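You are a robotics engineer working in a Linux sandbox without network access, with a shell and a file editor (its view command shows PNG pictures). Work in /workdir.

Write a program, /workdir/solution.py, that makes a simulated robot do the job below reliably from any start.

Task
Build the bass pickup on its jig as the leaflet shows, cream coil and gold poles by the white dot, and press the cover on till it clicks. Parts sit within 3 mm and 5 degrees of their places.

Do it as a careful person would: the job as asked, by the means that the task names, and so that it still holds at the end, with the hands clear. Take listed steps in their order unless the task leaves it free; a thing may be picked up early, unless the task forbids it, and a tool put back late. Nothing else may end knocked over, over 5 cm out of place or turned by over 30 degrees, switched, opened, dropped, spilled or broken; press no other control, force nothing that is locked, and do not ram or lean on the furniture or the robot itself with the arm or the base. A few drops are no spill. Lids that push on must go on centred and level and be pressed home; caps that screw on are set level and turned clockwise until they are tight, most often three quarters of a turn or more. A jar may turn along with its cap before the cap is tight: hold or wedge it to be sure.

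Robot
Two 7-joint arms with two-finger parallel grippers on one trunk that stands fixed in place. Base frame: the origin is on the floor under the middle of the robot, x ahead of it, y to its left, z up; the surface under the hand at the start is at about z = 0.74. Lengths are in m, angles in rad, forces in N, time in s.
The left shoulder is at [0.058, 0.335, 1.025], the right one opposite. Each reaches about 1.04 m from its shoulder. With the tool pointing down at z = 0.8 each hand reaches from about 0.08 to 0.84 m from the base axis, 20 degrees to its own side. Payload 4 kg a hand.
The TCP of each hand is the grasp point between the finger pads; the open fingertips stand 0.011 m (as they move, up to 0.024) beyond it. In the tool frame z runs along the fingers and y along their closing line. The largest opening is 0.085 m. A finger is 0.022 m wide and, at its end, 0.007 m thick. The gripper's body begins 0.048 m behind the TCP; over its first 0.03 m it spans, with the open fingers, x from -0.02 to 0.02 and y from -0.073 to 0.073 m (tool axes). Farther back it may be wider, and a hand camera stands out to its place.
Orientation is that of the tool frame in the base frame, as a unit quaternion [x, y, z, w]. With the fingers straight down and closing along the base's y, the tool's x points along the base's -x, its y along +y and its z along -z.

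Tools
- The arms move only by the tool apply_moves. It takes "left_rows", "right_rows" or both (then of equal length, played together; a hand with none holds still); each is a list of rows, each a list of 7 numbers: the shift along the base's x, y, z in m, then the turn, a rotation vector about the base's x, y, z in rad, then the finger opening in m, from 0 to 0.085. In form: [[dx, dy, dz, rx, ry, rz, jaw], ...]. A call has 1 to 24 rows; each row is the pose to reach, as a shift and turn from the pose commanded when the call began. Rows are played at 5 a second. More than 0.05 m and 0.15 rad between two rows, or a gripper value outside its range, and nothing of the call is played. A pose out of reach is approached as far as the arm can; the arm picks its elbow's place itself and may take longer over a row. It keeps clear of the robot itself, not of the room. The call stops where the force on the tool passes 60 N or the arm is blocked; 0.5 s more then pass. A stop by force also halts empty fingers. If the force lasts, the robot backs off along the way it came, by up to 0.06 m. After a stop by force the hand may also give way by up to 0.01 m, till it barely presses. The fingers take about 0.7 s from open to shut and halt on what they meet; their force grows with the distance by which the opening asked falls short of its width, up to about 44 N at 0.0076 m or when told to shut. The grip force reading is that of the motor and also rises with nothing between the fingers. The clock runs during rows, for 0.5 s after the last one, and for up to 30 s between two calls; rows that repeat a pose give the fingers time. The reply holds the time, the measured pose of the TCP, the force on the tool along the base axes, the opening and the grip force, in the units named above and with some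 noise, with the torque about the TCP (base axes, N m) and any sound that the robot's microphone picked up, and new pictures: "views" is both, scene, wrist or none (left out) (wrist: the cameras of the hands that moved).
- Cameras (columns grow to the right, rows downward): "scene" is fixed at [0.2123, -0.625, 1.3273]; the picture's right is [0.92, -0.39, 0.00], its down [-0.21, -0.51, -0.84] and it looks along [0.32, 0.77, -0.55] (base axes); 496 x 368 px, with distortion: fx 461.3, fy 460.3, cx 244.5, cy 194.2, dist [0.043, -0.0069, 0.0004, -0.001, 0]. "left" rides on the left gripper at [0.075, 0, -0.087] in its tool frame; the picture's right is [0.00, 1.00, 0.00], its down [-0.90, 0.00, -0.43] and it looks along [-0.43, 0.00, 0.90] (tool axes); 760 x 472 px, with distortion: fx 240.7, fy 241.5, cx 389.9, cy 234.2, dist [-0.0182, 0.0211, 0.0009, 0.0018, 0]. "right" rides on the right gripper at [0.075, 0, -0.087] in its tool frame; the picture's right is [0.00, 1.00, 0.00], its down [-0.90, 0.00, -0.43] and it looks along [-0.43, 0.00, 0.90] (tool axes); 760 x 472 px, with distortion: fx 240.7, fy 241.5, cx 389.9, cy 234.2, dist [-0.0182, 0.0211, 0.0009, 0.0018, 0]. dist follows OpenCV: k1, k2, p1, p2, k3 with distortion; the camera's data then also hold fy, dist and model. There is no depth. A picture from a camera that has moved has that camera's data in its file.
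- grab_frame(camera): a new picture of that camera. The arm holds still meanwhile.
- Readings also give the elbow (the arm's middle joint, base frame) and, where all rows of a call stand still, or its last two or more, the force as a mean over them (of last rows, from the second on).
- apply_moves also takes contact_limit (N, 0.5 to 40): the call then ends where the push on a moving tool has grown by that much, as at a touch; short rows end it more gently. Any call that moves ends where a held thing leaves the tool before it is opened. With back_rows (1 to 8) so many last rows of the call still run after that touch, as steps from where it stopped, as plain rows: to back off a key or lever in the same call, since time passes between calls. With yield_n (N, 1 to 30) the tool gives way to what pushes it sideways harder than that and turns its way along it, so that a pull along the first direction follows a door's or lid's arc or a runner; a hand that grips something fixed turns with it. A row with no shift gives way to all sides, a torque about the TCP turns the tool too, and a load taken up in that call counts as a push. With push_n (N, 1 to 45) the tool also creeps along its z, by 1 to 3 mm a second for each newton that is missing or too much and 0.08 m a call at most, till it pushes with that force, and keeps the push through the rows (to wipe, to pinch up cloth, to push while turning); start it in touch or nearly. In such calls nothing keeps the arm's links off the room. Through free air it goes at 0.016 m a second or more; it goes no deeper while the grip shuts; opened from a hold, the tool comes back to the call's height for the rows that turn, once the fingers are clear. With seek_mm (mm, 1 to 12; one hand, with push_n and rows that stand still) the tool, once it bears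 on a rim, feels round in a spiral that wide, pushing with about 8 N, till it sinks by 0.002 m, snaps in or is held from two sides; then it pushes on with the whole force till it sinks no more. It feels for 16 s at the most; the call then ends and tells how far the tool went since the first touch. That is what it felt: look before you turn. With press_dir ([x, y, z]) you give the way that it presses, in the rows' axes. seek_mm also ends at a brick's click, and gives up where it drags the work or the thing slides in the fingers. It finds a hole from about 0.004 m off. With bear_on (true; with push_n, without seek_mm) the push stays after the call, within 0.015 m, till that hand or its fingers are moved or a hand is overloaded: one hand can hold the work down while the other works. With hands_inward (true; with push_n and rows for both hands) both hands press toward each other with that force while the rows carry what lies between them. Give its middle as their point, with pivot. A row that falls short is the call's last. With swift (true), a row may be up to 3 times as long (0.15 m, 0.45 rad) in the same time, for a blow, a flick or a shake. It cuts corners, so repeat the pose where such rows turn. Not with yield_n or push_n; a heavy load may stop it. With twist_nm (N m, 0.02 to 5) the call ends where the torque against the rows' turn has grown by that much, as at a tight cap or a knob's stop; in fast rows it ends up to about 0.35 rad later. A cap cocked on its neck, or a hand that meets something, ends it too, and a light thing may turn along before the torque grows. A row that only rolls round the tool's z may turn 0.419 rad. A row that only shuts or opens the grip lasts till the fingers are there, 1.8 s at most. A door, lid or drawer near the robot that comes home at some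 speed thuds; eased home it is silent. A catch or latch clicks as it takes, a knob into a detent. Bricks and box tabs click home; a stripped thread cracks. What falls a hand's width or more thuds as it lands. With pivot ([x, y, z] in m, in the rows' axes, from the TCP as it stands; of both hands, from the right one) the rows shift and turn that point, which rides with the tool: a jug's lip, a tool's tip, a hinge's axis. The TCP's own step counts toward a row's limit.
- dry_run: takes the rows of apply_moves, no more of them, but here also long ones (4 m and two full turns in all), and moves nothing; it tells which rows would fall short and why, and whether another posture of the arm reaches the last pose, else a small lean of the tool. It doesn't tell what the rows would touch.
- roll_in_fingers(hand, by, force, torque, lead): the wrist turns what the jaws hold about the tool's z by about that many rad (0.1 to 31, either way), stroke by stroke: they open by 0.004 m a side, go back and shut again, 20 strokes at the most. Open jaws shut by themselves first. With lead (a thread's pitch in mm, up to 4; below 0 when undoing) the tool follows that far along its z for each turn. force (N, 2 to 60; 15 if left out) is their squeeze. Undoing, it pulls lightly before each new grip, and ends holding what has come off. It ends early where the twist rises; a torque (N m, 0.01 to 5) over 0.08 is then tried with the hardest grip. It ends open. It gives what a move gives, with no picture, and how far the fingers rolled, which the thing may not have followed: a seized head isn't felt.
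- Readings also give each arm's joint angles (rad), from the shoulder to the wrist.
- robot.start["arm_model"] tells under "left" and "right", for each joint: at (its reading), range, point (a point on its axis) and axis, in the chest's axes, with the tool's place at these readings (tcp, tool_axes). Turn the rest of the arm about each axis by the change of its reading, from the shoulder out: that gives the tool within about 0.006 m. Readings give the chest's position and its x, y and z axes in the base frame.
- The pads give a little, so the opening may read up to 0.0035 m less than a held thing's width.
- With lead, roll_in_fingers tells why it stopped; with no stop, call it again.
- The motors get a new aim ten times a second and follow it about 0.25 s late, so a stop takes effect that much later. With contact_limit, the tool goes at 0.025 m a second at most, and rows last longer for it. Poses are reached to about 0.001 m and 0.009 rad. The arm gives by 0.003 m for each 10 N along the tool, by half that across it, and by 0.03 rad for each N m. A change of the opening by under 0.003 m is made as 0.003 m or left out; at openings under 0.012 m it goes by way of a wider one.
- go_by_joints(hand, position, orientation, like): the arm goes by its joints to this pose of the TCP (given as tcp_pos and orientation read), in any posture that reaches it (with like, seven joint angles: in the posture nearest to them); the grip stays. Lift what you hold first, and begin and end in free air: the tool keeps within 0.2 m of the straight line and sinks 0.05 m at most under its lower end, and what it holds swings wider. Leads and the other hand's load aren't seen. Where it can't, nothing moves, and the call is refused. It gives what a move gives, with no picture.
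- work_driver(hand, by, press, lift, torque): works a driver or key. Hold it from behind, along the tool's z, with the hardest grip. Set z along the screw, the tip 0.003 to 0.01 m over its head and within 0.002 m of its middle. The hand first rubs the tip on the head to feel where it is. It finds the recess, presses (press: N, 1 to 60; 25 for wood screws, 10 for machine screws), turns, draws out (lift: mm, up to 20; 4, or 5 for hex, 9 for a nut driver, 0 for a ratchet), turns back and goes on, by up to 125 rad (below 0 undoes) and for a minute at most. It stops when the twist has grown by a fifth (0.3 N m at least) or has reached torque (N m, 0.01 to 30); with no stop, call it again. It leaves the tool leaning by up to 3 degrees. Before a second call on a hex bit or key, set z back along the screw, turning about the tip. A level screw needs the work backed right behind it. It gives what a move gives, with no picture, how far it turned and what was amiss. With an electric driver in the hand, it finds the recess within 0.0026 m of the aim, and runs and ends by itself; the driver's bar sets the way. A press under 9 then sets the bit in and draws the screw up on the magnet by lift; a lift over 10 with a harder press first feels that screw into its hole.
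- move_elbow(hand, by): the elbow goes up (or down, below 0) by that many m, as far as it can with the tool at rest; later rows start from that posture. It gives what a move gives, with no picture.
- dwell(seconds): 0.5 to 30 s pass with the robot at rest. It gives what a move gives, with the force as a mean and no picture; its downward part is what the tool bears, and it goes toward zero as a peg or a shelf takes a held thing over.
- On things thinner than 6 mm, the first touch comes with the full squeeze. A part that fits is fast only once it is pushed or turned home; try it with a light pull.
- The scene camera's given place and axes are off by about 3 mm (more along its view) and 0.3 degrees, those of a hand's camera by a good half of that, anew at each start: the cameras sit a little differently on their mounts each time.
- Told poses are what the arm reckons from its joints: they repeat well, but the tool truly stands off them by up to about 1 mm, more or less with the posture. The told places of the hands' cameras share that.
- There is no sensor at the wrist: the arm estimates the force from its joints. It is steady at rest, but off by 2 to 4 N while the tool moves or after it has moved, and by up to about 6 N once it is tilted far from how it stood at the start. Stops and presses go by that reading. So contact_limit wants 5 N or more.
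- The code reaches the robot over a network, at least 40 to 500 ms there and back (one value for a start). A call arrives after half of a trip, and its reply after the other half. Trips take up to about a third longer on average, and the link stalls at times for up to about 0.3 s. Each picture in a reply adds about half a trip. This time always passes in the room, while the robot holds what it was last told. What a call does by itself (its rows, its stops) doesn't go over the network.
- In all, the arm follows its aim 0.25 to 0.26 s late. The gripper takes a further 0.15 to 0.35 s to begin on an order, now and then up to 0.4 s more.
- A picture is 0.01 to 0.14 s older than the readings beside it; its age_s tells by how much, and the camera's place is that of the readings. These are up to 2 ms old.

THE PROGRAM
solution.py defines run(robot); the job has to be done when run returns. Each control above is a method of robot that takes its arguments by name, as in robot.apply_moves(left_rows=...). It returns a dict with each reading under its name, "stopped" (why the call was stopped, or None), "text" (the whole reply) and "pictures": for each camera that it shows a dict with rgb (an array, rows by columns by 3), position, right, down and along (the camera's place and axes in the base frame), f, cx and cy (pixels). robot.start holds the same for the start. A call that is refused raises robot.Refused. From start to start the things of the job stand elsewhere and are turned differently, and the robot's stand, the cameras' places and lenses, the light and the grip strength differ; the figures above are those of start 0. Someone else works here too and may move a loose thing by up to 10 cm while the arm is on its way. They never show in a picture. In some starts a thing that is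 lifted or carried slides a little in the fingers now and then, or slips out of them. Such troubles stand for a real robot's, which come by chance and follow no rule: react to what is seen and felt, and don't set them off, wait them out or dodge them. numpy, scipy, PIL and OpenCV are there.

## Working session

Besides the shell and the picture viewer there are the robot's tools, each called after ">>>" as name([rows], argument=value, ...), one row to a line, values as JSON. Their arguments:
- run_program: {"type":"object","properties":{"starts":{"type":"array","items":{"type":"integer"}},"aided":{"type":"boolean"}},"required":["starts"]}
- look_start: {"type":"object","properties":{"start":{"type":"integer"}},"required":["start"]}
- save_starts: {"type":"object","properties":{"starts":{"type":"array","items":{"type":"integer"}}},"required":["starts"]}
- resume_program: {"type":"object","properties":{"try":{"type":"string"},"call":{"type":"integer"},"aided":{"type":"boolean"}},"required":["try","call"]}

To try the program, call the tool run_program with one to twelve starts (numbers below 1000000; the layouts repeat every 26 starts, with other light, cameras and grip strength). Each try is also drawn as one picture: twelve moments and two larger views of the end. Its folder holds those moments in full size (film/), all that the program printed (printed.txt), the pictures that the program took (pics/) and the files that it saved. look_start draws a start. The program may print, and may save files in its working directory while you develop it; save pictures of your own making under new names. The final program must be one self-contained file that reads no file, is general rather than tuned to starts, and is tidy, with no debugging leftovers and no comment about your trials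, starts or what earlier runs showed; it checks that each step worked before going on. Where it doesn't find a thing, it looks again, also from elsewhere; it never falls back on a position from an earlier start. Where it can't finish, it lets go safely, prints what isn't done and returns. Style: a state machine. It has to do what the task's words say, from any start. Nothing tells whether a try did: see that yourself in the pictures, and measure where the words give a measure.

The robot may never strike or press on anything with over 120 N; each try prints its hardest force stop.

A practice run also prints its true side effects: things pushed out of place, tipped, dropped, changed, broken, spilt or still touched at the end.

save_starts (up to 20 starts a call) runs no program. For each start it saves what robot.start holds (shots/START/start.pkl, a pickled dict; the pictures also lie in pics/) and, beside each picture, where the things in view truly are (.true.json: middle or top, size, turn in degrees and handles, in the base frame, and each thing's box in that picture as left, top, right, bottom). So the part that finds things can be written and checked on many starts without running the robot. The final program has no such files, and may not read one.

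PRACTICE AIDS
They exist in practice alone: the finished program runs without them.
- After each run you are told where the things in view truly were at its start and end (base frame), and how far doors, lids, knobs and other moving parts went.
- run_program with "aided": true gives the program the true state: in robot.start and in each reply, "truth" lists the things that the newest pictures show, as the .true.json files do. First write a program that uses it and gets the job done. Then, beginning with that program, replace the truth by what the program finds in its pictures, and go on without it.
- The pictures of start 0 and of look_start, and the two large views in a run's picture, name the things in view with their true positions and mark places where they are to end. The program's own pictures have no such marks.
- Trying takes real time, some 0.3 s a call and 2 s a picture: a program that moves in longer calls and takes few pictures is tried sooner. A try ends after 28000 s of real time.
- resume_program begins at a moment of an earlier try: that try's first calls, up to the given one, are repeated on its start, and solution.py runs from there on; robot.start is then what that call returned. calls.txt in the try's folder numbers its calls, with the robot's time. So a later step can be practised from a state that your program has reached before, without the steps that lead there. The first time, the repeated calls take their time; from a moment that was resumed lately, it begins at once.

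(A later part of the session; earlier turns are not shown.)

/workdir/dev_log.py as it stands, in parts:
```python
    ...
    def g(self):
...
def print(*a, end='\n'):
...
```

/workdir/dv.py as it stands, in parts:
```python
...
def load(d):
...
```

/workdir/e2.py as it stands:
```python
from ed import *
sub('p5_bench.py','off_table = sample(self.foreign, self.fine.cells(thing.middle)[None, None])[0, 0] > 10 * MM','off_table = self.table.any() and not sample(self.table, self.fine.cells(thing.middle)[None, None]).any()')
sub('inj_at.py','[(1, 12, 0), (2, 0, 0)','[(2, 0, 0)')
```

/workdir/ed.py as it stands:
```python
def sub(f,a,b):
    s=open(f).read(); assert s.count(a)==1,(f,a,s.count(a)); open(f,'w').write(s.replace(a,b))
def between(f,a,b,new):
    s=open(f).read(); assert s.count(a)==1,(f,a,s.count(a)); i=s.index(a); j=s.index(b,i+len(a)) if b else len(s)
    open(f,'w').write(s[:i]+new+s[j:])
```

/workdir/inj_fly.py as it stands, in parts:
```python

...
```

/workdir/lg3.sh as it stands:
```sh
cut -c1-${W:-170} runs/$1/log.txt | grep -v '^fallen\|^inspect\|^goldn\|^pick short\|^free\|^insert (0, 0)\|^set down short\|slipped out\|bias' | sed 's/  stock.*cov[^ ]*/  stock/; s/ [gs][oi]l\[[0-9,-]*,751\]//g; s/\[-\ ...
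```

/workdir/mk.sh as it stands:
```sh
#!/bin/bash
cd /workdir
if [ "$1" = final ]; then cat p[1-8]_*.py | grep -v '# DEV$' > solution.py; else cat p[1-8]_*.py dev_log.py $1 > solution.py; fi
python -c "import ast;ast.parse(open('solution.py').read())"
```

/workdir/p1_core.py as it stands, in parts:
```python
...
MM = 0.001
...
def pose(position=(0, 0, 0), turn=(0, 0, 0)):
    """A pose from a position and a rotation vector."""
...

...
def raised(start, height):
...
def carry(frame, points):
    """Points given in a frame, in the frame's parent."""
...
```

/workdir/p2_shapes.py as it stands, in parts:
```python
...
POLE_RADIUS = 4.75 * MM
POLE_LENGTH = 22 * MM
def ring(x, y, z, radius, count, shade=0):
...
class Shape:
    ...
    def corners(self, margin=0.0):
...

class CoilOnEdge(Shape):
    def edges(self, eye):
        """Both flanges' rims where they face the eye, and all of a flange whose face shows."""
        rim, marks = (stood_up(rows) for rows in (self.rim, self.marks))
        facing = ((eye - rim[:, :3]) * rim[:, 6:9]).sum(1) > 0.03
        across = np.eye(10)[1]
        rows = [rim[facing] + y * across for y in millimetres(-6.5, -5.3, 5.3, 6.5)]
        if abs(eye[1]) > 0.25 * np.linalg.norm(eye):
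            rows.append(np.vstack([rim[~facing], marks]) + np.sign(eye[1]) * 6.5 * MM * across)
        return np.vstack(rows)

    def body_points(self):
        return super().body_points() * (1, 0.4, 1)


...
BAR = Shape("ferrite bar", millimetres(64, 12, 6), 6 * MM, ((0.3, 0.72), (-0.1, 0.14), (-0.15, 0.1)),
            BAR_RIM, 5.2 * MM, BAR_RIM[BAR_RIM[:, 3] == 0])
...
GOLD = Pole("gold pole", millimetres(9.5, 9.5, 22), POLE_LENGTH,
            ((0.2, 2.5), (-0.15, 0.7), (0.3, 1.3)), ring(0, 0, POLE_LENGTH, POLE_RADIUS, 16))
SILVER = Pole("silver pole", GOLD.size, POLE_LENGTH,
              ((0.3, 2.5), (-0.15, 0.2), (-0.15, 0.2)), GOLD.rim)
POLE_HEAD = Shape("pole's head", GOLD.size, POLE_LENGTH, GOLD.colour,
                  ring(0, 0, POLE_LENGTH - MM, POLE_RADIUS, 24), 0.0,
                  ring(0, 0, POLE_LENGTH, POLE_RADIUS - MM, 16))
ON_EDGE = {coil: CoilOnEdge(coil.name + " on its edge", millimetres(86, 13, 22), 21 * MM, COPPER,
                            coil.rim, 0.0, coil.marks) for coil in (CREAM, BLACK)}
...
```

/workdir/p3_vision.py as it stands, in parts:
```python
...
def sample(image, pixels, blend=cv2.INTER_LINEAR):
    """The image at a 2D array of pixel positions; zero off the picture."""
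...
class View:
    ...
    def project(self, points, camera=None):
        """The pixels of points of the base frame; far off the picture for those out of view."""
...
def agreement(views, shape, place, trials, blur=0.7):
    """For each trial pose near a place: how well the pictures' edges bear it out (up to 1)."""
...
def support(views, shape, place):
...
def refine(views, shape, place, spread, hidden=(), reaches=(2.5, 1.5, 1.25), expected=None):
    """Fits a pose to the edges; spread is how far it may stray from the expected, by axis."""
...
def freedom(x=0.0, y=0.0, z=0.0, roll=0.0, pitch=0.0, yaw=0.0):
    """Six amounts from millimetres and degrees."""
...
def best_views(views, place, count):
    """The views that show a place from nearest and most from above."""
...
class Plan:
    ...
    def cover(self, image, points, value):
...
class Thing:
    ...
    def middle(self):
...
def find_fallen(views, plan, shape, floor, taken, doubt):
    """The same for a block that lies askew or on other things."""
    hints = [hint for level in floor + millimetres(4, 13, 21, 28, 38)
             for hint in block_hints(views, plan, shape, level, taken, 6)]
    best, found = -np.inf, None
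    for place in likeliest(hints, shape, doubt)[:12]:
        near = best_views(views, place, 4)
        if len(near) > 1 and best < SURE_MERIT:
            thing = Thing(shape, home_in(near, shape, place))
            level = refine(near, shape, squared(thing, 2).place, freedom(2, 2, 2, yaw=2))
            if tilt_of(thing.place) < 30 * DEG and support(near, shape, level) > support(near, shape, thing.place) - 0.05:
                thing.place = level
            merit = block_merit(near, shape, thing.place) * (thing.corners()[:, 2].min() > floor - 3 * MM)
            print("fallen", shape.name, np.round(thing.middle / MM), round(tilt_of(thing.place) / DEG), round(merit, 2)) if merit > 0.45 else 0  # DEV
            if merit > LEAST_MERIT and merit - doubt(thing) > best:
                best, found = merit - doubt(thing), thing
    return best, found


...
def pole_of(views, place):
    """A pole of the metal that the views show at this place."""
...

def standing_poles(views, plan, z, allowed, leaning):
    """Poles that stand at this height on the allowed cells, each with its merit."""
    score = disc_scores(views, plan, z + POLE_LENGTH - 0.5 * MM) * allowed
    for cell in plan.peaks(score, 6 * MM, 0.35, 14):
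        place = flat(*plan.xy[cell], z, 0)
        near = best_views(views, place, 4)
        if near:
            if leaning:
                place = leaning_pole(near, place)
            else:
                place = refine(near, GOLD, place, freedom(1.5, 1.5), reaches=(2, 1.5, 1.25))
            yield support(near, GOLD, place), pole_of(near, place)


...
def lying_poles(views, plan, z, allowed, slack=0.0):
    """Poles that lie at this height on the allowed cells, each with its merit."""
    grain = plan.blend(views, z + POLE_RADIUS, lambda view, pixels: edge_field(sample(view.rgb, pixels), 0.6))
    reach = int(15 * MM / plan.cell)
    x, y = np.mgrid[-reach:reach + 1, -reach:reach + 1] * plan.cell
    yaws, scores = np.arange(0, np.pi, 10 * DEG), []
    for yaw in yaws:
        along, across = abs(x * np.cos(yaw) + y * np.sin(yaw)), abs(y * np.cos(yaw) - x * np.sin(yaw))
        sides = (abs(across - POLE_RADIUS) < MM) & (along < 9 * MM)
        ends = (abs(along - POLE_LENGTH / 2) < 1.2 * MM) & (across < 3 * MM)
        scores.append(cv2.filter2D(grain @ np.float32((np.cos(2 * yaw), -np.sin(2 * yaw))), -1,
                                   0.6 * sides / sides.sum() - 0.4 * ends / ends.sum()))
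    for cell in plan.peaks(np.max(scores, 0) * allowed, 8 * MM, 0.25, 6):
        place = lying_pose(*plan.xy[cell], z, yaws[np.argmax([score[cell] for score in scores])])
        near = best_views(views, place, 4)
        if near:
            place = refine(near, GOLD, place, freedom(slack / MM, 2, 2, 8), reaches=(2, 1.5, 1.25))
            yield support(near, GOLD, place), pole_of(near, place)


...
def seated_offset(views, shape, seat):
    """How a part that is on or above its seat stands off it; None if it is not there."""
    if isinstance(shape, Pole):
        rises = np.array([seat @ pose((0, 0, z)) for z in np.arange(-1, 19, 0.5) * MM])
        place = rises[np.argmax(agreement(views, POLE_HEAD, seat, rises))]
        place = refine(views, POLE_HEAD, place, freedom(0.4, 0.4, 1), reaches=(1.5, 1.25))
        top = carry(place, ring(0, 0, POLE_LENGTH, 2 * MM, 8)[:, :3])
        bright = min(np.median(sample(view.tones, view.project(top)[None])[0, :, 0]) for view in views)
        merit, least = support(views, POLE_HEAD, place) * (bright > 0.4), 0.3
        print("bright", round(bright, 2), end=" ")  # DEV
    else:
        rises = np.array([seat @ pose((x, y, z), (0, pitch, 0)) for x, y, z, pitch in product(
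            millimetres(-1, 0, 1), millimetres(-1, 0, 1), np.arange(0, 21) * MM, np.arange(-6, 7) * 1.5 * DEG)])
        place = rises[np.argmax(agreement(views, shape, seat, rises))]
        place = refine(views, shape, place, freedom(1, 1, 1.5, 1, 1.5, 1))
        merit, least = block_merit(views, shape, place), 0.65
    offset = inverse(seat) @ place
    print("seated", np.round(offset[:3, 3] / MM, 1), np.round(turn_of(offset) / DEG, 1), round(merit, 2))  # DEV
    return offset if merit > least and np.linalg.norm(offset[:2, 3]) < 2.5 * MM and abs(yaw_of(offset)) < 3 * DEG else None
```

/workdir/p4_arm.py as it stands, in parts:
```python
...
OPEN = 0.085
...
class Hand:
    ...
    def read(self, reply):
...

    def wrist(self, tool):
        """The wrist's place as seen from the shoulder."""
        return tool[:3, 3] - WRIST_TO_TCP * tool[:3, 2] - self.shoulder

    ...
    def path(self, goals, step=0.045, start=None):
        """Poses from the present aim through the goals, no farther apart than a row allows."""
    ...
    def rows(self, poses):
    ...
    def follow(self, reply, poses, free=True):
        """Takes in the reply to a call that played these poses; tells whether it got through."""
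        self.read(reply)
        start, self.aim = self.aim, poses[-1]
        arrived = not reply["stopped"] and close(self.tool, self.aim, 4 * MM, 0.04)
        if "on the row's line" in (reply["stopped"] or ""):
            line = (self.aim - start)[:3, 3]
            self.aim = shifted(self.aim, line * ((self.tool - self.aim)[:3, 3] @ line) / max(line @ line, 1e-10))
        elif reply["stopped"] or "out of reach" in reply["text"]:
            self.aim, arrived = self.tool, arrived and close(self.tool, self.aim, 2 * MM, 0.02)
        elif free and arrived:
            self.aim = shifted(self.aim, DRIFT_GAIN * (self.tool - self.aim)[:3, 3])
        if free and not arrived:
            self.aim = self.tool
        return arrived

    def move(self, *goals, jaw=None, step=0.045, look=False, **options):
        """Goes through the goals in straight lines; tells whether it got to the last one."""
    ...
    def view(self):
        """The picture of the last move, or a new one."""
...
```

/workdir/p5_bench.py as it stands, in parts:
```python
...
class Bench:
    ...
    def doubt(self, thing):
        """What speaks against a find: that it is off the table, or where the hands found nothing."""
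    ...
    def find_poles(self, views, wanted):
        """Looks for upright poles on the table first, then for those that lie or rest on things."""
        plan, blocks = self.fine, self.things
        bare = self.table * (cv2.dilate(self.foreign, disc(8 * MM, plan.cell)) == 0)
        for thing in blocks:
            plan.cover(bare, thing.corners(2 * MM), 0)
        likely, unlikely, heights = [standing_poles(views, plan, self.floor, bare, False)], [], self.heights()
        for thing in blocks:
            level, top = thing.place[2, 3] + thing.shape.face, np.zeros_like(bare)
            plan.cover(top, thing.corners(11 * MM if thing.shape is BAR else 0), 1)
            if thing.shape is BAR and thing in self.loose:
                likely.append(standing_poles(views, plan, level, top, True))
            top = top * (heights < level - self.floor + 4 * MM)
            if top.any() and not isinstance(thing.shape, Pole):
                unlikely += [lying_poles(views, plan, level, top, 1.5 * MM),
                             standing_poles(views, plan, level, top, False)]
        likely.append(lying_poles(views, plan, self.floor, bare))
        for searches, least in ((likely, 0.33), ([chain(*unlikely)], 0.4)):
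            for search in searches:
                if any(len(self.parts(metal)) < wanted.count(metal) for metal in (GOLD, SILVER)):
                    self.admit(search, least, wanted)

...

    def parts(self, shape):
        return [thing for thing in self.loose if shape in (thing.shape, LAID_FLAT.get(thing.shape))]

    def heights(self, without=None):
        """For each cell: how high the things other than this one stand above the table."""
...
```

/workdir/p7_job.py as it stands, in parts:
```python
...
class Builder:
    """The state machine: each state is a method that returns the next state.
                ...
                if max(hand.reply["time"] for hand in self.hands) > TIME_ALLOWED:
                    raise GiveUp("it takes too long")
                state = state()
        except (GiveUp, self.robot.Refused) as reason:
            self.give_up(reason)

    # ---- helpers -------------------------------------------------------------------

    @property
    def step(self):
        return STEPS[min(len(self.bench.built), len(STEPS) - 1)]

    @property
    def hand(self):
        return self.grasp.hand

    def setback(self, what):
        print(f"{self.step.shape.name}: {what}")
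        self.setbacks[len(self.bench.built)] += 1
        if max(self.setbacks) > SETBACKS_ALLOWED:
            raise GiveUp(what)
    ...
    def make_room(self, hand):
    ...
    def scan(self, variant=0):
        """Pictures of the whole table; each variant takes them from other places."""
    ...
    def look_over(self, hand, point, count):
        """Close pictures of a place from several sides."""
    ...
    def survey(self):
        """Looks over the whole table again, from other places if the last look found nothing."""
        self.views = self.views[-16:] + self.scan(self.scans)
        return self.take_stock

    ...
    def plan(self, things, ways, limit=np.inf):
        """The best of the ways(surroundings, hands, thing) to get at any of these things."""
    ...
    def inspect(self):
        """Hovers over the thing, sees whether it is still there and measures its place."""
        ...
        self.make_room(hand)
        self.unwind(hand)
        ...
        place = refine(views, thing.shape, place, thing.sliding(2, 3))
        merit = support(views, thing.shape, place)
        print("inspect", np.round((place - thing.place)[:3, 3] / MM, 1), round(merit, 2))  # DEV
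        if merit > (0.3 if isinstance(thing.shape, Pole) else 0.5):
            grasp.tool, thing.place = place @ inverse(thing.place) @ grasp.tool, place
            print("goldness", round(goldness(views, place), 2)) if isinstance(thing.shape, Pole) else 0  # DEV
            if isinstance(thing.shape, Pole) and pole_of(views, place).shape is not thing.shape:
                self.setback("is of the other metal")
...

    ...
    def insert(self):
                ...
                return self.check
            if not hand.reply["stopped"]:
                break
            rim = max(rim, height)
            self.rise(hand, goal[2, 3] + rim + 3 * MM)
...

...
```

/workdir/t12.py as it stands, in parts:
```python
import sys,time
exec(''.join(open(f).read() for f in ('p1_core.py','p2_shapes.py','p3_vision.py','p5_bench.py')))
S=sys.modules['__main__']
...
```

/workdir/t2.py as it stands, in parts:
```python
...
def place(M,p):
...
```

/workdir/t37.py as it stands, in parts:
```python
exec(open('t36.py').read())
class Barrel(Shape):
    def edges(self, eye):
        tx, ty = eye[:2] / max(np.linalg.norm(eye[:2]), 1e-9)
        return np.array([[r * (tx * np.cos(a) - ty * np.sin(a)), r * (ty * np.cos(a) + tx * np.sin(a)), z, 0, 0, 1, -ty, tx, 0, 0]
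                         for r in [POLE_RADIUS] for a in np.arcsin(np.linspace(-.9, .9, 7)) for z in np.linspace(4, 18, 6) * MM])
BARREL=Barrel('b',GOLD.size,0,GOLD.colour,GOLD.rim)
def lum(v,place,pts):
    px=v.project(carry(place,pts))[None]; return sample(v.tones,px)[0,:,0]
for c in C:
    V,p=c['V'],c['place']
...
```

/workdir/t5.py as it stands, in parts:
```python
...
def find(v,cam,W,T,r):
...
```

```bash
cd /workdir && python - <<'E'
from ed import sub, between
sub('p2_shapes.py','''class CoilOnEdge(Shape):''','''class Barrel(Shape):
    def edges(self, eye):
        """The streaks of light and shade along the side of a pole that faces the eye."""
        angles = np.arctan2(eye[1], eye[0]) + np.arcsin(np.linspace(-0.9, 0.9, 7))
        return np.array([[POLE_RADIUS * cos, POLE_RADIUS * sin, z, 0, 0, 1, -sin, cos, 0, 0]
                         for cos, sin in zip(np.cos(angles), np.sin(angles)) for z in np.linspace(4, 18, 6) * MM])


class CoilOnEdge(Shape):''')
sub('p2_shapes.py','''ON_EDGE = {coil''','''POLE_BARREL = Barrel("pole's barrel", GOLD.size, POLE_LENGTH, GOLD.colour, GOLD.rim)
ON_EDGE = {coil''')
sub('p3_vision.py','''def standing_poles(views, plan, z, allowed, leaning):
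    """Poles that stand at this height on the allowed cells, each with its merit."""
''','''def head_brightness(views, place):
    """How bright a pole's top is in the view where it is darkest; a hole is dark in all."""
    top = carry(place, ring(0, 0, POLE_LENGTH, 2 * MM, 8)[:, :3])
    return min(np.median(sample(view.tones, view.project(top)[None])[0, :, 0]) for view in views)


def pole_merit(views, pole):
    """How well the views show a pole. One that lies also has streaks, which end where it does."""
    outline = support(views, GOLD, pole.place)
    if not pole.on_its_side:
        return outline
    trials = np.array([pole.place @ pose((0, 0, z)) for z in (0, -POLE_LENGTH, POLE_LENGTH)])
    streaks, *beyond = agreement(views, POLE_BARREL, pole.place, trials)
    return (outline + streaks - max(0, *beyond) / 2) / 2


def standing_poles(views, plan, z, allowed, leaning=False, among_holes=False):
    """Poles that stand at this height on the allowed cells, each with its merit."""
''')
sub('p3_vision.py','''        near = best_views(views, place, 4)
        if near:
            if leaning:''','''        near = best_views(views, place, 4)
        if len(near) > among_holes and (not among_holes or head_brightness(near, place) > 0.22):
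            if leaning:''')
sub('p3_vision.py','''            place = refine(near, GOLD, place, freedom(slack / MM, 2, 2, 8), reaches=(2, 1.5, 1.25))
            yield support(near, GOLD, place), pole_of(near, place)
''','''            pole = pole_of(near, refine(near, GOLD, place, freedom(slack / MM, 2, 2, 8), reaches=(2, 1.5, 1.25)))
            yield pole_merit(near, pole), pole
''')
sub('p3_vision.py','allowed, 8 * MM, 0.25, 6):','allowed, 8 * MM, 0.22, 8):')
sub('p3_vision.py','''        top = carry(place, ring(0, 0, POLE_LENGTH, 2 * MM, 8)[:, :3])
        bright = min(np.median(sample(view.tones, view.project(top)[None])[0, :, 0]) for view in views)
        merit, least = support(views, POLE_HEAD, place) * (bright > 0.4), 0.3
        print("bright", round(bright, 2), end=" ")  # DEV
''','''        merit, least = support(views, POLE_HEAD, place) * (head_brightness(views, place) > 0.4), 0.3
        print("bright", round(head_brightness(views, place), 2), end=" ")  # DEV
''')
between('p5_bench.py','''        likely, unlikely, heights =''','''    def parts(self, shape):''','''        likely, unlikely, heights = [standing_poles(views, plan, self.floor, bare)], [], self.heights()
        for thing in blocks:
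            level, top = thing.place[2, 3] + thing.shape.face, np.zeros_like(bare)
            plan.cover(top, thing.corners(11 * MM if thing.shape is BAR else 0), 1)
            if thing.shape is BAR and thing in self.loose:
                likely.append(standing_poles(views, plan, level, top, leaning=True))
            top = top * (heights < level - self.floor + 4 * MM)
            if top.any() and not isinstance(thing.shape, Pole):
                unlikely += [lying_poles(views, plan, level, top, 1.5 * MM),
                             standing_poles(views, plan, level, top, among_holes=True)]
        likely.append(lying_poles(views, plan, self.floor, bare))
        finds = []
        for search, least in [(search, 0.33) for search in likely] + [(chain(*unlikely), 0.48)]:
            if any(len(self.parts(metal)) < wanted.count(metal) for metal in (GOLD, SILVER)):
                finds += [(merit - least - self.doubt(pole), pole) for merit, pole in search if merit > least]
                self.admit([find for find in finds if find[0] > 0], wanted)
        self.admit(finds, wanted)

    def admit(self, finds, wanted):
        """Lists the best of the poles found, as far as they are still missing."""
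        for _, pole in sorted(finds, key=lambda find: -find[0]):
            apart = all(np.linalg.norm(pole.middle - other.middle) > 9 * MM
                        for other in self.things if isinstance(other.shape, Pole))
            if apart and len(self.parts(pole.shape)) < wanted.count(pole.shape):
                self.loose.append(pole)

''')
sub('p7_job.py','''        merit = support(views, thing.shape, place)
''','''        is_pole = isinstance(thing.shape, Pole)
        merit = pole_merit(views, Thing(thing.shape, place)) if is_pole else support(views, thing.shape, place)
''')
sub('p7_job.py','''        if merit > (0.3 if isinstance(thing.shape, Pole) else 0.5):''','''        if merit > (0.3 if is_pole else 0.5):''')
sub('p7_job.py','''            if isinstance(thing.shape, Pole) and pole_of''','''            if is_pole and pole_of''')
sub('p7_job.py','''        """Looks over the whole table again, from other places if the last look found nothing."""
        self.views = self.views[-16:] + self.scan(self.scans)
''','''        """Looks over the whole table again; if the last look found nothing, from other places
        and into the corners round the jig."""
        self.views = self.views[-16:]
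        if self.scans:
            hand = self.hands[self.scans % 2]
            self.make_room(hand)
            self.views += self.look_over(hand, self.bench.jig.middle, 4)
        self.views += self.scan(self.scans)
''')
E
cat > t39.py <<'E'
exec(open('t36.py').read())
L=[c for c in C if c['top'] and not c['lying'] and c['true']]
print([round(head_brightness(c['V'],c['place']),2) for c in L])
for top in (0,1):
    L=[c for c in C if c['lying'] and c['top']==top]
    for c in L: c['m']=pole_merit(c['V'],Thing(GOLD,c['place']))
    print(top,'T',sorted(round(c['m'],2) for c in L if c['true']),'F',sorted(round(c['m'],2) for c in L if c['err']>.012)[-8:])
E
python t39.py | sed 's/np.float[0-9]*//g'; ./mk.sh; python t25.py 032_start1044 207,220,256 | grep -v "^block\|^fallen"; grep -h "^bright" runs/03[12]*/log.txt | awk '$NF>0.3{print $2}' | sort -n | head -5 | tr '\n' ' '
```

```text
[(0.35), (0.48), (0.45)]
0 T [(0.23), (0.33), (0.45), (0.5), (0.53), (0.54), (0.54), (0.54), (0.54), (0.55), (0.55), (0.6), (0.62), (0.65), (0.66), (0.68), (0.7), (0.7), (0.73), (0.73), (0.74), (0.74), (0.74)] F [(0.22), (0.23), (0.23), (0.24), (0.27), (0.28), (0.28), (0.28)]
1 T [(0.65), (0.66), (0.69), (0.69)] F [(0.34), (0.35), (0.36), (0.37), (0.37), (0.38), (0.39), (0.4)]
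207 4 0 ['silver pole[ 599. -122.  745.]/90 e1.3'] 13
220 4 0 ['silver pole[ 598. -121.  745.]/90 e0.5'] 10
256 4 0 ['silver pole[ 598. -121.  745.]/90 e0.8'] 11
0.54 0.54 0.55 0.56 0.57 
```

```bash
cd /workdir; timeout 500 python t19.py '031_*' 2>&1 | grep -v "^block\|^fallen" | cut -c1-200; for s in 1043 1050 1053; do echo "## $s"; bash lg3.sh 032_start$s | grep -v "^bright\|^block\|^seated\|fits True\|is not on its seat\|stock\|^press\|! press\|inject" | cut -c1-130 | head -24; done
```

```text
031_start52 14 [] 12 fallen 0 86 95 84 93 79 103 | 99/83 100/79 89/78 100/73 0/62 0/59 0/55 0/50
031_start53 14 [] 17 fallen 0 90 93 87 95 86 75 | 100/80 90/78 100/75 99/74 0/60 0/54 0/47 0/57
031_start60 14 [] 19 fallen 0 87 92 88 95 88 86 | 98/86 99/81 100/80 100/74 0/59 0/56 0/48 0/48
031_start67 14 [] 10 fallen 0 90 95 81 96 86 93 | 100/78 100/78 100/76 100/74 0/64 0/60 0/60 0/60
031_start69 14 [] 14 fallen 0 88 95 85 94 83 77 | 99/84 100/79 100/72 0/62 89/58 0/50 0/36 0/57
031_start71 14 [] 10 fallen 0 79 95 80 97 78 77 | 99/85 99/76 100/75 0/62 0/57 95/56 0/50 0/50
031_start72 14 [] 9 fallen 0 85 95 86 96 84 84 | 100/78 99/76 99/73 99/72 0/57 0/52 0/49 0/49
031_start76 14 [] 9 fallen 0 88 95 88 95 85 92 | 100/78 100/76 100/74 99/70 0/59 0/57 0/57 1/44
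## 1043
== [1] v62 t=198.9 ferrite bar [635.  66. 768.] left twist 202 lean [-2.  5.] open 78 fits False cost 12.7 [511. -32. 761.]
ferrite bar: not in sight
== [1] v90 t=299.7 ferrite bar on its edge [568.  55. 746.] left twist 109 lean  open 13 fits False cost 22.7 [511.  -4. 770.]
ferrite bar: has to be tipped onto its face
== [1] v103 t=372.7 ferrite bar on its edge [511. -26. 746.] right twist 125 lean [ 0. -0.] open 78 fits False cost 10.7 [469. -52
ferrite bar: has to be tipped onto its face
ferrite bar: does not go in
ferrite bar: does not go in
insert (0, 1) 0.5 [ 0.8 -0.2]
cream coil: not where it was
== [3] v179 t=663.9 gold pole [735.  61. 751.] left twist 203 lean [ 8. -0.] open 24 fits False cost 12.7 [509.   7. 773.]
== [3] v180 t=702.1 black coil [706.  62. 747.] left twist 123 lean  open 0 fits False cost 1.7 [730.  76. 777.]
black coil: has to be slid into the open
   ! drag left False []
== [5] v208 t=798.4 gold pole [608.  23. 771.] left twist 210 lean [ 0. -0.] open 24 fits False cost 13.2 [509.  19. 773.]
== [10] v250 t=1027.7 silver pole [675.  14. 765.] left twist 204 lean  open 24 fits False cost 22.4 [496.  10. 765.]
== [10] v253 t=1089.1 silver pole [498.  18. 745.] right twist 119 lean [14. 53.] open 24 fits False cost 9.0 [446.  45. 768.]
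silver pole: not where it was
== [12] v275 t=1201.9 cover [753. -37. 751.] right twist 102 lean [-0. 26.] open 64 fits False cost 13.6 [495.   9. 767.]
== [12] v291 t=1242.7 cover [604. -20. 774.] right twist 139 lean [20. 18.] open 64 fits False cost 9.1 [497.  18. 769.]
The pickup is built and its cover has clicked home.
## 1050
== [0] v39 t=117.4 base plate [509. -45. 749.] left twist 98 lean [ -7. -25.] open 59 fits False cost 19.1 [400.  59. 766.]
== [1] v63 t=222.9 ferrite bar [646.  -8. 743.] right twist 207 lean  open 78 fits False cost 16.1 [388. -40. 759.]
== [1] v79 t=274.4 ferrite bar [513. -31. 753.] right twist 77 lean [19. -3.] open 26 fits False cost 9.2 [391. -48. 765.]
== [2] v103 t=381.2 cream coil [ 574. -104.  775.] right twist 116 lean [ 0. -0.] open 36 fits False cost 9.2 [381. -43. 768.]
== [6] v160 t=632.9 gold pole [ 501. -139.  745.] left twist 79 lean [34.  9.] open 24 fits False cost 9.3 [442. -36. 764.]
== [7] v165 t=686.5 gold pole [756. -29. 751.] right twist 173 lean [14.  8.] open 24 fits False cost 11.2 [448. -65. 772.]
The pickup is built and its cover has clicked home.
## 1053
ferrite bar: stands proud
ferrite bar: stands proud
== [1] v67 t=260.9 ferrite bar [586.  35. 766.] right twist 114 lean [-5. 16.] open 19 fits False cost 20.2 [448.  -5. 768.]
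ferrite bar: does not go in
ferrite bar: does not go in
ferrite bar: does not go in
ferrite bar: does not go in
black coil: out of reach that way
== [7] v159 t=695.0 gold pole [551. 149. 745.] left twist 150 lean [ 45. -32.] open 24 fits False cost 9.1 [431.   7. 768.]
== [10] v191 t=839.1 silver pole [ 800. -157.  751.] right twist 178 lean [15.  4.] open 24 fits False cost 11.2 [448.  10. 772.]
== [11] v196 t=904.9 silver pole [731.  82. 745.] left twist 193 lean  open 24 fits False cost 22.8 [452.  31. 765.]
== [11] v197 t=927.6 silver pole [448.  18. 745.] right twist 121 lean [14. 53.] open 24 fits False cost 9.0 [434. -12. 768.]
The pickup is built and its cover has clicked home.
```

```bash
cd /workdir && awk '/== \[1\] v67/{f=1} /== \[2\]/{f=0} f' runs/032_start1053/log.txt | grep -v "^block\|stock" | cut -c1-150 | head -48; echo; grep -B6 -m2 "does not go in" runs/032_start1043/log.txt | cut -c1-150; python - <<'E'
import pickle,numpy as np
M=pickle.load(open('/workdir/runs/032_start1053/moves.pkl','rb'))
n=0
for i,m in enumerate(M):
    if m['tag']=='insert' and m['step']==1 and n<10: n+=1; print(i,m['hand'][0],m['ok'],m['time'],np.round(m['goal'][:3,3]*1e3,1),np.round(m['tool'][:3,3]*1e3,1),m['force'],m['width'],(m['stopped'] or '')[:80])
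E
```

```text
== [1] v67 t=260.9 ferrite bar [586.  35. 766.] right twist 114 lean [-5. 16.] open 19 fits False cost 20.2 [448.  -5. 768.]
inspect [-0.1 -0.3  0. ] 0.92
pick short -0.2 width 0.0124
set down short -0.4
seated [-0.   0.1  1.2] [-0.8 -0.3  0.4] 0.88
== [1] v70 t=288.8 ferrite bar [448.  18. 743.] left twist 130 lean [-0.  0.] open 26 fits True cost 0.4 
inspect [-0.4 -0.1  0. ] 0.89
pick short -0.2 width 0.0121
free [-1.   0.3  1.4] 0.9 0.75 held [-0.1  0.2  0. ] [-0.  -0.  -0.2] 0.72
insert (0, 0) 2.5 [ 0.2 -0.1]
ferrite bar: does not go in
set down short -0.0
== [1] v72 t=318.4 ferrite bar [408.  24. 743.] left twist 117 lean [0. 0.] open 26 fits True cost 0.3 
inspect [ 0.1 -0.2  0. ] 0.88
pick short -0.6 width 0.0121
free [-0.   0.3  0.2] -0.0 0.78 held [0.1 0.4 0. ] [-0.  -0.   0.4] 0.77
insert (0, 0) 2.9 [ 0.3 -0.6]
ferrite bar: does not go in
set down short -0.3
== [1] v74 t=341.8 ferrite bar [449.  18. 743.] left twist 115 lean [0. 0.] open 26 fits True cost 0.4 
inspect [ 0.6 -0.2  0. ] 0.79
pick short 0.1 width 0.0121
free [-0.2  0.3  0.7] 0.2 0.78 held [0.2 0.1 0. ] [-0.  -0.  -0.3] 0.77
insert (0, 0) 2.8 [0.2 0.1]
ferrite bar: does not go in
set down short 0.0
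== [1] v76 t=364.4 ferrite bar [414.  33. 743.] left twist 116 lean [0. 0.] open 26 fits True cost 0.3 
inspect [ 0.4 -0.1  0. ] 0.89
pick short 0.5 width 0.0121
free [-0.1  0.5 -0.2] -0.3 0.83 held [-0.2  0.5  0. ] [ 0.  -0.   0.6] 0.83
insert (0, 0) 2.9 [ 0.6 -0.4]
ferrite bar: does not go in
set down short 0.3
== [1] v78 t=387.3 ferrite bar [451.  17. 743.] left twist 115 lean [0. 0.] open 26 fits True cost 0.4 
inspect [ 0.6 -0.2  0. ] 0.83
pick short -0.1 width 0.0121
free [-0.8  0.1  1.7] 1.2 0.81 held [0.3 0.3 0. ] [ 0.  -0.   0.1] 0.78
insert (0, 0) 0.6 [-0.2 -0.3]
seated [-0.  -0.2  0.2] [0.5 0.1 0.4] 0.9

  stock pol[623,-129,748] cov[754,-37,751] cre[704,242,747] bla[736,135,747] fer[471,-48,743] gol[375,-50,751] gol[547,92,751] gol[734,61,751] gol[701
== [1] v116 t=421.7 ferrite bar [471. -48. 743.] left twist 206 lean [-0. -0.] open 26 fits True cost 0.7 
inspect [ 0.2  0.2 -0. ] 0.95
pick short 0.0 width 0.0119
free [-0.8 -0.  -0.3] -3.0 0.79 held [ 0.2 -0.   0. ] [-0.  -0.  -0.3] 0.75
insert (0, 0) 2.5 [ 0.  -0.1]
ferrite bar: does not go in
set down short 0.1
== [1] v118 t=461.6 ferrite bar [511. -27. 743.] left twist 113 lean [0. 0.] open 26 fits True cost 0.5 
inspect [ 0.2 -0.1 -0. ] 0.98
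pick short 0.0 width 0.0119
free [ 0.1 -0.1 -0. ] -0.5 0.73 held [0.1 0.1 0. ] [-0. -0.  0.] 0.83
insert (0, 0) 2.9 [-0.  -0.2]
ferrite bar: does not go in
126 l True 307.1 [588.3  35.7 792.8] [588.4  36.  792.7] [0.  0.8 3.3] 0.0121 
127 l True 309.2 [588.3  35.7 786.5] [588.5  35.5 789.5] [-2.6  1.9  9.2] 0.0121 
137 l True 331.0 [588.4  35.2 792.4] [587.5  35.1 791.7] [-0.9  0.7  0.8] 0.0121 
138 l True 333.1 [588.4  35.2 786.1] [588.7  34.6 789.5] [-3.5  0.7  7.1] 0.0121 
148 l True 353.6 [588.4  35.5 793.2] [587.9  34.7 792.8] [-0.1  1.9  3. ] 0.0121 
149 l True 355.8 [588.4  35.5 786.9] [588.6  35.5 790.2] [-1.9  4.1  6.7] 0.0121 
159 l True 376.4 [589.   35.9 793.5] [589.1  35.5 793.2] [-1.6  0.7  0.9] 0.0121 
160 l True 378.6 [589.   35.9 787.2] [589.6  35.4 790.6] [-1.9  1.8  5.8] 0.0121 
170 l True 399.3 [588.5  35.1 792.7] [588.   34.8 793. ] [-1.9  2.4  2.1] 0.0121 
171 l True 401.4 [588.5  35.1 786.4] [588.3  34.8 787.5] [-1.7  2.   3.7] 0.0121 
```

```bash
cd /workdir && python - <<'E'
from ed import sub, between
sub('p7_job.py','''            if not hand.reply["stopped"]:
                break
            rim = max''','''            if hand.overreached:
                break
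            rim = max''')
sub('p4_arm.py','''    def wrist(self, tool):''','''    @property
    def overreached(self):
        return "out of reach" in self.reply["text"]

    def wrist(self, tool):''')
sub('p4_arm.py','''elif reply["stopped"] or "out of reach" in reply["text"]:''','''elif reply["stopped"] or self.overreached:''')
E
cat > inj_slide.py <<'E'

_pick = Builder.pick
_SLIDES = {0: 2.5, 1: 2.2, 2: 6.5, 3: 3.5, 4: 7, 6: 4, 8: 10, 11: 7, 12: 7.5}
def _p(self):
    k = len(self.bench.built); g = self.grasp
    if k in _SLIDES and g.thing.shape is self.step.shape and not g.thing.on_its_side:
        s = _SLIDES.pop(k) * MM; print('inject slide', s / MM)
        g.tool = raised(g.tool, s); g.thing.place = raised(g.thing.place, s)
    return _pick(self)
Builder.pick = _p
E
./mk.sh inj_slide.py
```

```text
(no output)
```

>>> run_program(starts=[1069,1071,1078], aided=true)

```text
start 1069: the program ran to its end; ended at 600 s after 266 calls; force stops 0; side effects: none; picture: runs/033_start1069/film.png
truly, at the start (base frame, m): brass base plate middle [0.532, 0.206, 0.749], turned 38.0 degrees; ferrite bar middle [0.642, 0.272, 0.743], turned -64.0 degrees; cream coil middle [0.704, 0.241, 0.746], turned -75.0 degrees; black coil middle [0.737, 0.134, 0.746], turned 146.0 degrees; gold pole piece middle [0.701, -0.051, 0.751], turned 127.0 degrees; gold pole piece middle [0.734, 0.061, 0.751], turned -92.0 degrees; gold pole piece middle [0.375, -0.05, 0.751], turned 8.0 degrees; gold pole piece middle [0.548, 0.092, 0.751], turned -12.0 degrees; silver pole piece middle [0.462, 0.041, 0.751], turned -179.0 degrees; silver pole piece middle [0.537, -0.194, 0.751], turned -15.0 degrees; silver pole piece middle [0.581, 0.101, 0.751],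 turned -24.0 degrees; silver pole piece middle [0.709, -0.229, 0.751], turned -50.0 degrees; pickup cover middle [0.754, -0.038, 0.751], turned -89.0 degrees; pole holder middle [0.623, -0.13, 0.747], turned 0.0 degrees; switch tip middle [0.571, -0.499, 0.806], turned -90.0 degrees; knurled nut middle [0.571, -0.499, 0.791], turned -90.0 degrees
truly, at the end (base frame, m): brass base plate middle [0.637, 0.035, 0.769], turned 90.0 degrees; cream coil middle [0.626, 0.035, 0.774], turned -90.0 degrees; black coil middle [0.649, 0.035, 0.774], turned 90.0 degrees; gold pole piece middle [0.626, 0.025, 0.773], turned 84.0 degrees; gold pole piece middle [0.626, 0.044, 0.773], turned -155.0 degrees; gold pole piece middle [0.625, 0.063, 0.773], turned -113.0 degrees; gold pole piece middle [0.626, 0.006, 0.773], turned 12.0 degrees; silver pole piece middle [0.648, 0.006, 0.773], turned -179.0 degrees; silver pole piece middle [0.649, 0.044, 0.773], turned -87.0 degrees; silver pole piece middle [0.649, 0.063, 0.773], turned -103.0 degrees; silver pole piece middle [0.649, 0.025, 0.773], turned -43.0 degrees; pickup cover middle [0.637, 0.035, 0.773], turned -90.0 degrees; switch tip middle [0.571, -0.499, 0.806], turned -90.0 degrees; knurled nut middle [0.571, -0.499, 0.791], turned -90.0 degrees; black knob middle [0.578, -0.549, 0.805], turned -90.0 degrees; knurled nut middle [0.578, -0.549, 0.791], turned -90.0 degrees
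The pickup is built and its cover has clicked home. | MB 497 | setbacks: 4

start 1071: the program ran to its end; ended at 674 s after 275 calls; force stops 0; side effects: none; picture: runs/033_start1071/film.png
truly, at the start (base frame, m): brass base plate middle [0.511, 0.124, 0.749], turned 102.0 degrees; ferrite bar middle [0.756, 0.088, 0.743], turned 58.0 degrees; cream coil middle [0.621, 0.154, 0.746], turned -65.0 degrees; black coil middle [0.712, 0.238, 0.746], turned -22.0 degrees; gold pole piece middle [0.581, -0.139, 0.751], turned 117.0 degrees; gold pole piece middle [0.558, 0.014, 0.751], turned -21.0 degrees; gold pole piece middle [0.78, -0.011, 0.751], turned -19.0 degrees; gold pole piece middle [0.692, -0.17, 0.751], turned 123.0 degrees; silver pole piece middle [0.541, -0.022, 0.751], turned 146.0 degrees; silver pole piece middle [0.479, -0.11, 0.751], turned 74.0 degrees; silver pole piece middle [0.694, 0.059, 0.751], turned 11.0 degrees; silver pole piece middle [0.663, -0.169, 0.751], turned -32.0 degrees; pickup cover middle [0.749, -0.132, 0.751], turned -84.0 degrees; pole holder middle [0.623, -0.23, 0.747], turned 0.0 degrees
truly, at the end (base frame, m): brass base plate middle [0.638, -0.065, 0.769], turned 90.0 degrees; cream coil middle [0.627, -0.064, 0.774], turned -90.0 degrees; gold pole piece middle [0.627, -0.074, 0.773], turned 71.0 degrees; pickup cover middle [0.638, -0.065, 0.773], turned -90.0 degrees; black knob middle [0.578, -0.649, 0.805], turned -90.0 degrees; knurled nut middle [0.578, -0.649, 0.791], turned -90.0 degrees; new panel middle [0.579, -0.655, 0.784], turned -82.0 degrees; black knob middle [0.587, -0.708, 0.805], turned -90.0 degrees; knurled nut middle [0.587, -0.708, 0.791], turned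 -90.0 degrees; guitar body middle [0.672, -0.569, 0.774], turned -90.0 degrees; pole holder middle [0.623, -0.23, 0.747], turned 0.0 degrees
The pickup is built and its cover has clicked home. | MB 449 | setbacks: 4

start 1078: the program ran to its end; ended at 589 s after 261 calls; force stops 0; side effects: none; picture: runs/033_start1078/film.png
truly, at the start (base frame, m): brass base plate middle [0.647, 0.296, 0.749], turned 159.0 degrees; ferrite bar middle [0.443, 0.203, 0.743], turned -82.0 degrees; cream coil middle [0.696, 0.185, 0.746], turned -33.0 degrees; black coil middle [0.572, 0.187, 0.746], turned -39.0 degrees; gold pole piece middle [0.457, 0.145, 0.751], turned 61.0 degrees; gold pole piece middle [0.764, 0.138, 0.751], turned 16.0 degrees; gold pole piece middle [0.416, -0.039, 0.751], turned -45.0 degrees; gold pole piece middle [0.674, -0.099, 0.751], turned -18.0 degrees; silver pole piece middle [0.708, -0.183, 0.751], turned -103.0 degrees; silver pole piece middle [0.367, 0.135, 0.751], turned -43.0 degrees; silver pole piece middle [0.417, 0.01, 0.751], turned 43.0 degrees; silver pole piece middle [0.421, -0.086, 0.751], turned -164.0 degrees; pickup cover middle [0.733, -0.038, 0.751], turned -91.0 degrees; pole holder middle [0.573, -0.13, 0.747], turned 0.0 degrees; switch tip middle [0.521, -0.499, 0.806], turned -90.0 degrees; knurled nut middle [0.521, -0.499, 0.791], turned -90.0 degrees
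truly, at the end (base frame, m): brass base plate middle [0.589, 0.035, 0.769], turned 90.0 degrees; cream coil middle [0.578, 0.035, 0.774], turned -90.0 degrees; black coil middle [0.6, 0.035, 0.774], turned -90.0 degrees; gold pole piece middle [0.577, 0.007, 0.773], turned 63.0 degrees; gold pole piece middle [0.577, 0.064, 0.773], turned 64.0 degrees; gold pole piece middle [0.578, 0.025, 0.773], turned -64.0 degrees; gold pole piece middle [0.578, 0.045, 0.773], turned -12.0 degrees; silver pole piece middle [0.6, 0.064, 0.773], turned -86.0 degrees; silver pole piece middle [0.6, 0.007, 0.773], turned -44.0 degrees; silver pole piece middle [0.6, 0.045, 0.773], turned 50.0 degrees; silver pole piece middle [0.6, 0.026, 0.773], turned -164.0 degrees; pickup cover middle [0.589, 0.035, 0.773], turned -90.0 degrees; switch tip middle [0.521, -0.499, 0.806], turned -90.0 degrees; knurled nut middle [0.521, -0.499, 0.791], turned -90.0 degrees; new panel middle [0.529, -0.555, 0.784], turned -82.0 degrees; black knob middle [0.537, -0.608, 0.805], turned -90.0 degrees
The pickup is built and its cover has clicked home. | MB 463 | setbacks: 2
```

```bash
cd /workdir && for s in 1069 1071 1078; do echo "## $s"; grep -v "^bright\|^block\|^seated\|stock\|^press\|! press\|^goldn\|^inspect\|^pick short\|bias" runs/033_start$s/log.txt | sed 's/^== \(\[[0-9]*\]\).*/\1/; s/^free.* held/held/; s/^insert/ins/; s/inject //; s/  */ /g; s/\(ins ([^)]*) [-0-9.]*\) .*/\1/; s/held \[[^ ]* [^ ]* \([^]]*\)\].*/h\1/' | tr '\n' ' ' | cut -c1-1300; echo; done
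```

```text
## 1069
[0] slide 2.5 h-0.1 -2.2 ins (0, 0) -0.1 [1] slide 2.2 h-1.8 ins (0, 0) 0.3 [2] slide 6.5 h-6.7 cream coil: has shifted in the fingers set down short 6.8 [2] h-0.1 -0.  ins (0, 0) 0.5 [3] slide 3.5 h-0.1 -4.7  ! insert left False ['stopped in row 9 (left hand): the held thing left the tool; the commanded pose is now the measured one'] ins (0, 0) 8.0 black coil: slipped out of the fingers [4] slide 7.0  ! align right False ['stopped in row 6 (right hand): the held thing left the tool; the commanded pose is now the measured one'] gold pole: slipped out of the fingers [4] ins (0, 0) 11.2 [5] ins (0, 0) 11.8 [6] slide 4.0 ins (0, 0) 11.9 [7] set down short -1.4 [7] ins (0, 0) 11.4 [8] slide 10.0 ins (0, 0) 11.2 [9]  ! align right False ['stopped in row 8 (right hand): the held thing left the tool; the commanded pose is now the measured one'] silver pole: slipped out of the fingers [9] ins (0, 0) 12.1 [10] set down short -1.0 [10] ins (0, 0) 11.1 [11] slide 7.0 ins (0, 0) 11.5 [12] slide 7.5 set down short 7.6 [12] h-0.1 0.  ins (0, 0) 1.3 The pickup is built and its cover has clicked home. 

## 1071
[0] slide 2.5 h-2.3 ins (0, 0) 0.1 [1] slide 2.2 set down short 2.5 [1] h-0. 0. ins (0, 0) 0.5 [2] slide 6.5 h-6.1 cream coil: has shifted in the fingers set down short 6.7 [2] h-0.  ins (0, 0) 0.5 [3] slide 3.5 black coil: the fingers did not get it [3] set down short 0.2 [3] h-0.  ins (0, 0) 5.6 [4] slide 7.0 ins (0, 0) 11.0 [5] ins (0, 0) 11.3 [6] slide 4.0 set down short 4.8 [6] ins (0, 0) 11.5 [7] ins (0, 0) 11.5 [8] slide 10.0 ins (0, 0) 27.7 ins (0, 0) 11.8 [9] ins (0, 0) 11.0 [10] ins (0, 0) 11.0 [11] slide 7.0 ins (0, 0) 11.6 [12] cover: not where it was [12] slide 7.5 h0. -6.9 cover: has shifted in the fingers set down short 7.3 [12] h-0.1 0.  ins (0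, 0) 2.0 The pickup is built and its cover has clicked home. 

## 1078
[0] slide 2.5 base plate: the fingers did not get it [0] set down short 0.4 [0] h0. ins (0, 0) -0.1 [1] slide 2.2 h-1.3 ins (0, 0) 1.2 [2] slide 6.5 cream coil: the fingers did not get it [2] h0.1 -0.  ins (0, 0) 0.3 [3] slide 3.5 h0.2 -4.8 ins (0, 0) 6.5 [4] slide 7.0 ins (0, 0) 11.4 [5] ins (0, 0) 10.9 [6] slide 4.0 ins (0, 0) 11.6 [7] set down short -0.1 [7] ins (0, 0) 10.9 [8] slide 10.0 ins (0, 0) 11.8 [9] ins (0, 0) 11.5 [10] ins (0, 0) 11.6 [11] slide 7.0 ins (0, 0) 11.2 [12] slide 7.5 set down short 7.4 [12] h0.  ins (0, 0) 1.9 The pickup is built and its cover has clicked home. 
```

```bash
cd /workdir && cat > inj_fly.py <<'E'

_carry = Builder.carry_to
_rng = []; _done = []
_STEPS = [0,1,2,3,5,9,11,12]
TIME_ALLOWED = 1900
def _c(self, goal, look=False):
    k = len(self.bench.built)
    if not _rng: _rng.append(np.random.default_rng(int(abs(self.bench.jig.middle[1]) * 1e7 + self.hands[0].reply['time'] * 100) % 100000))
    if _done.count(k) >= _STEPS.count(k):
        return _carry(self, goal, look)
    _done.append(k); r = _rng[0]; hand = self.hand; got = []
    hand.move = lambda *g, **o: got.extend(g)
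    _carry(self, goal); del hand.move
    poses = hand.path(got, 0.03)[:24]
    i = int(r.integers(max(0, len(poses) // 3 - 1), max(1, len(poses) - 2)))
    poses = poses[:i + 3]; out = hand.rows(poses); R = out[hand.name + '_rows']
    print('inject drop row', i, np.round(poses[-1][:3, 3] / MM))
    for row in R[i:]: row[6] = min(OPEN, hand.width + 0.010)
    hand.follow(self.robot.apply_moves(**out), poses)
    hand.move(hand.aim, hand.aim, look=look)
    return False
Builder.carry_to = _c
E
./mk.sh inj_fly.py
```

```text
(no output)
```

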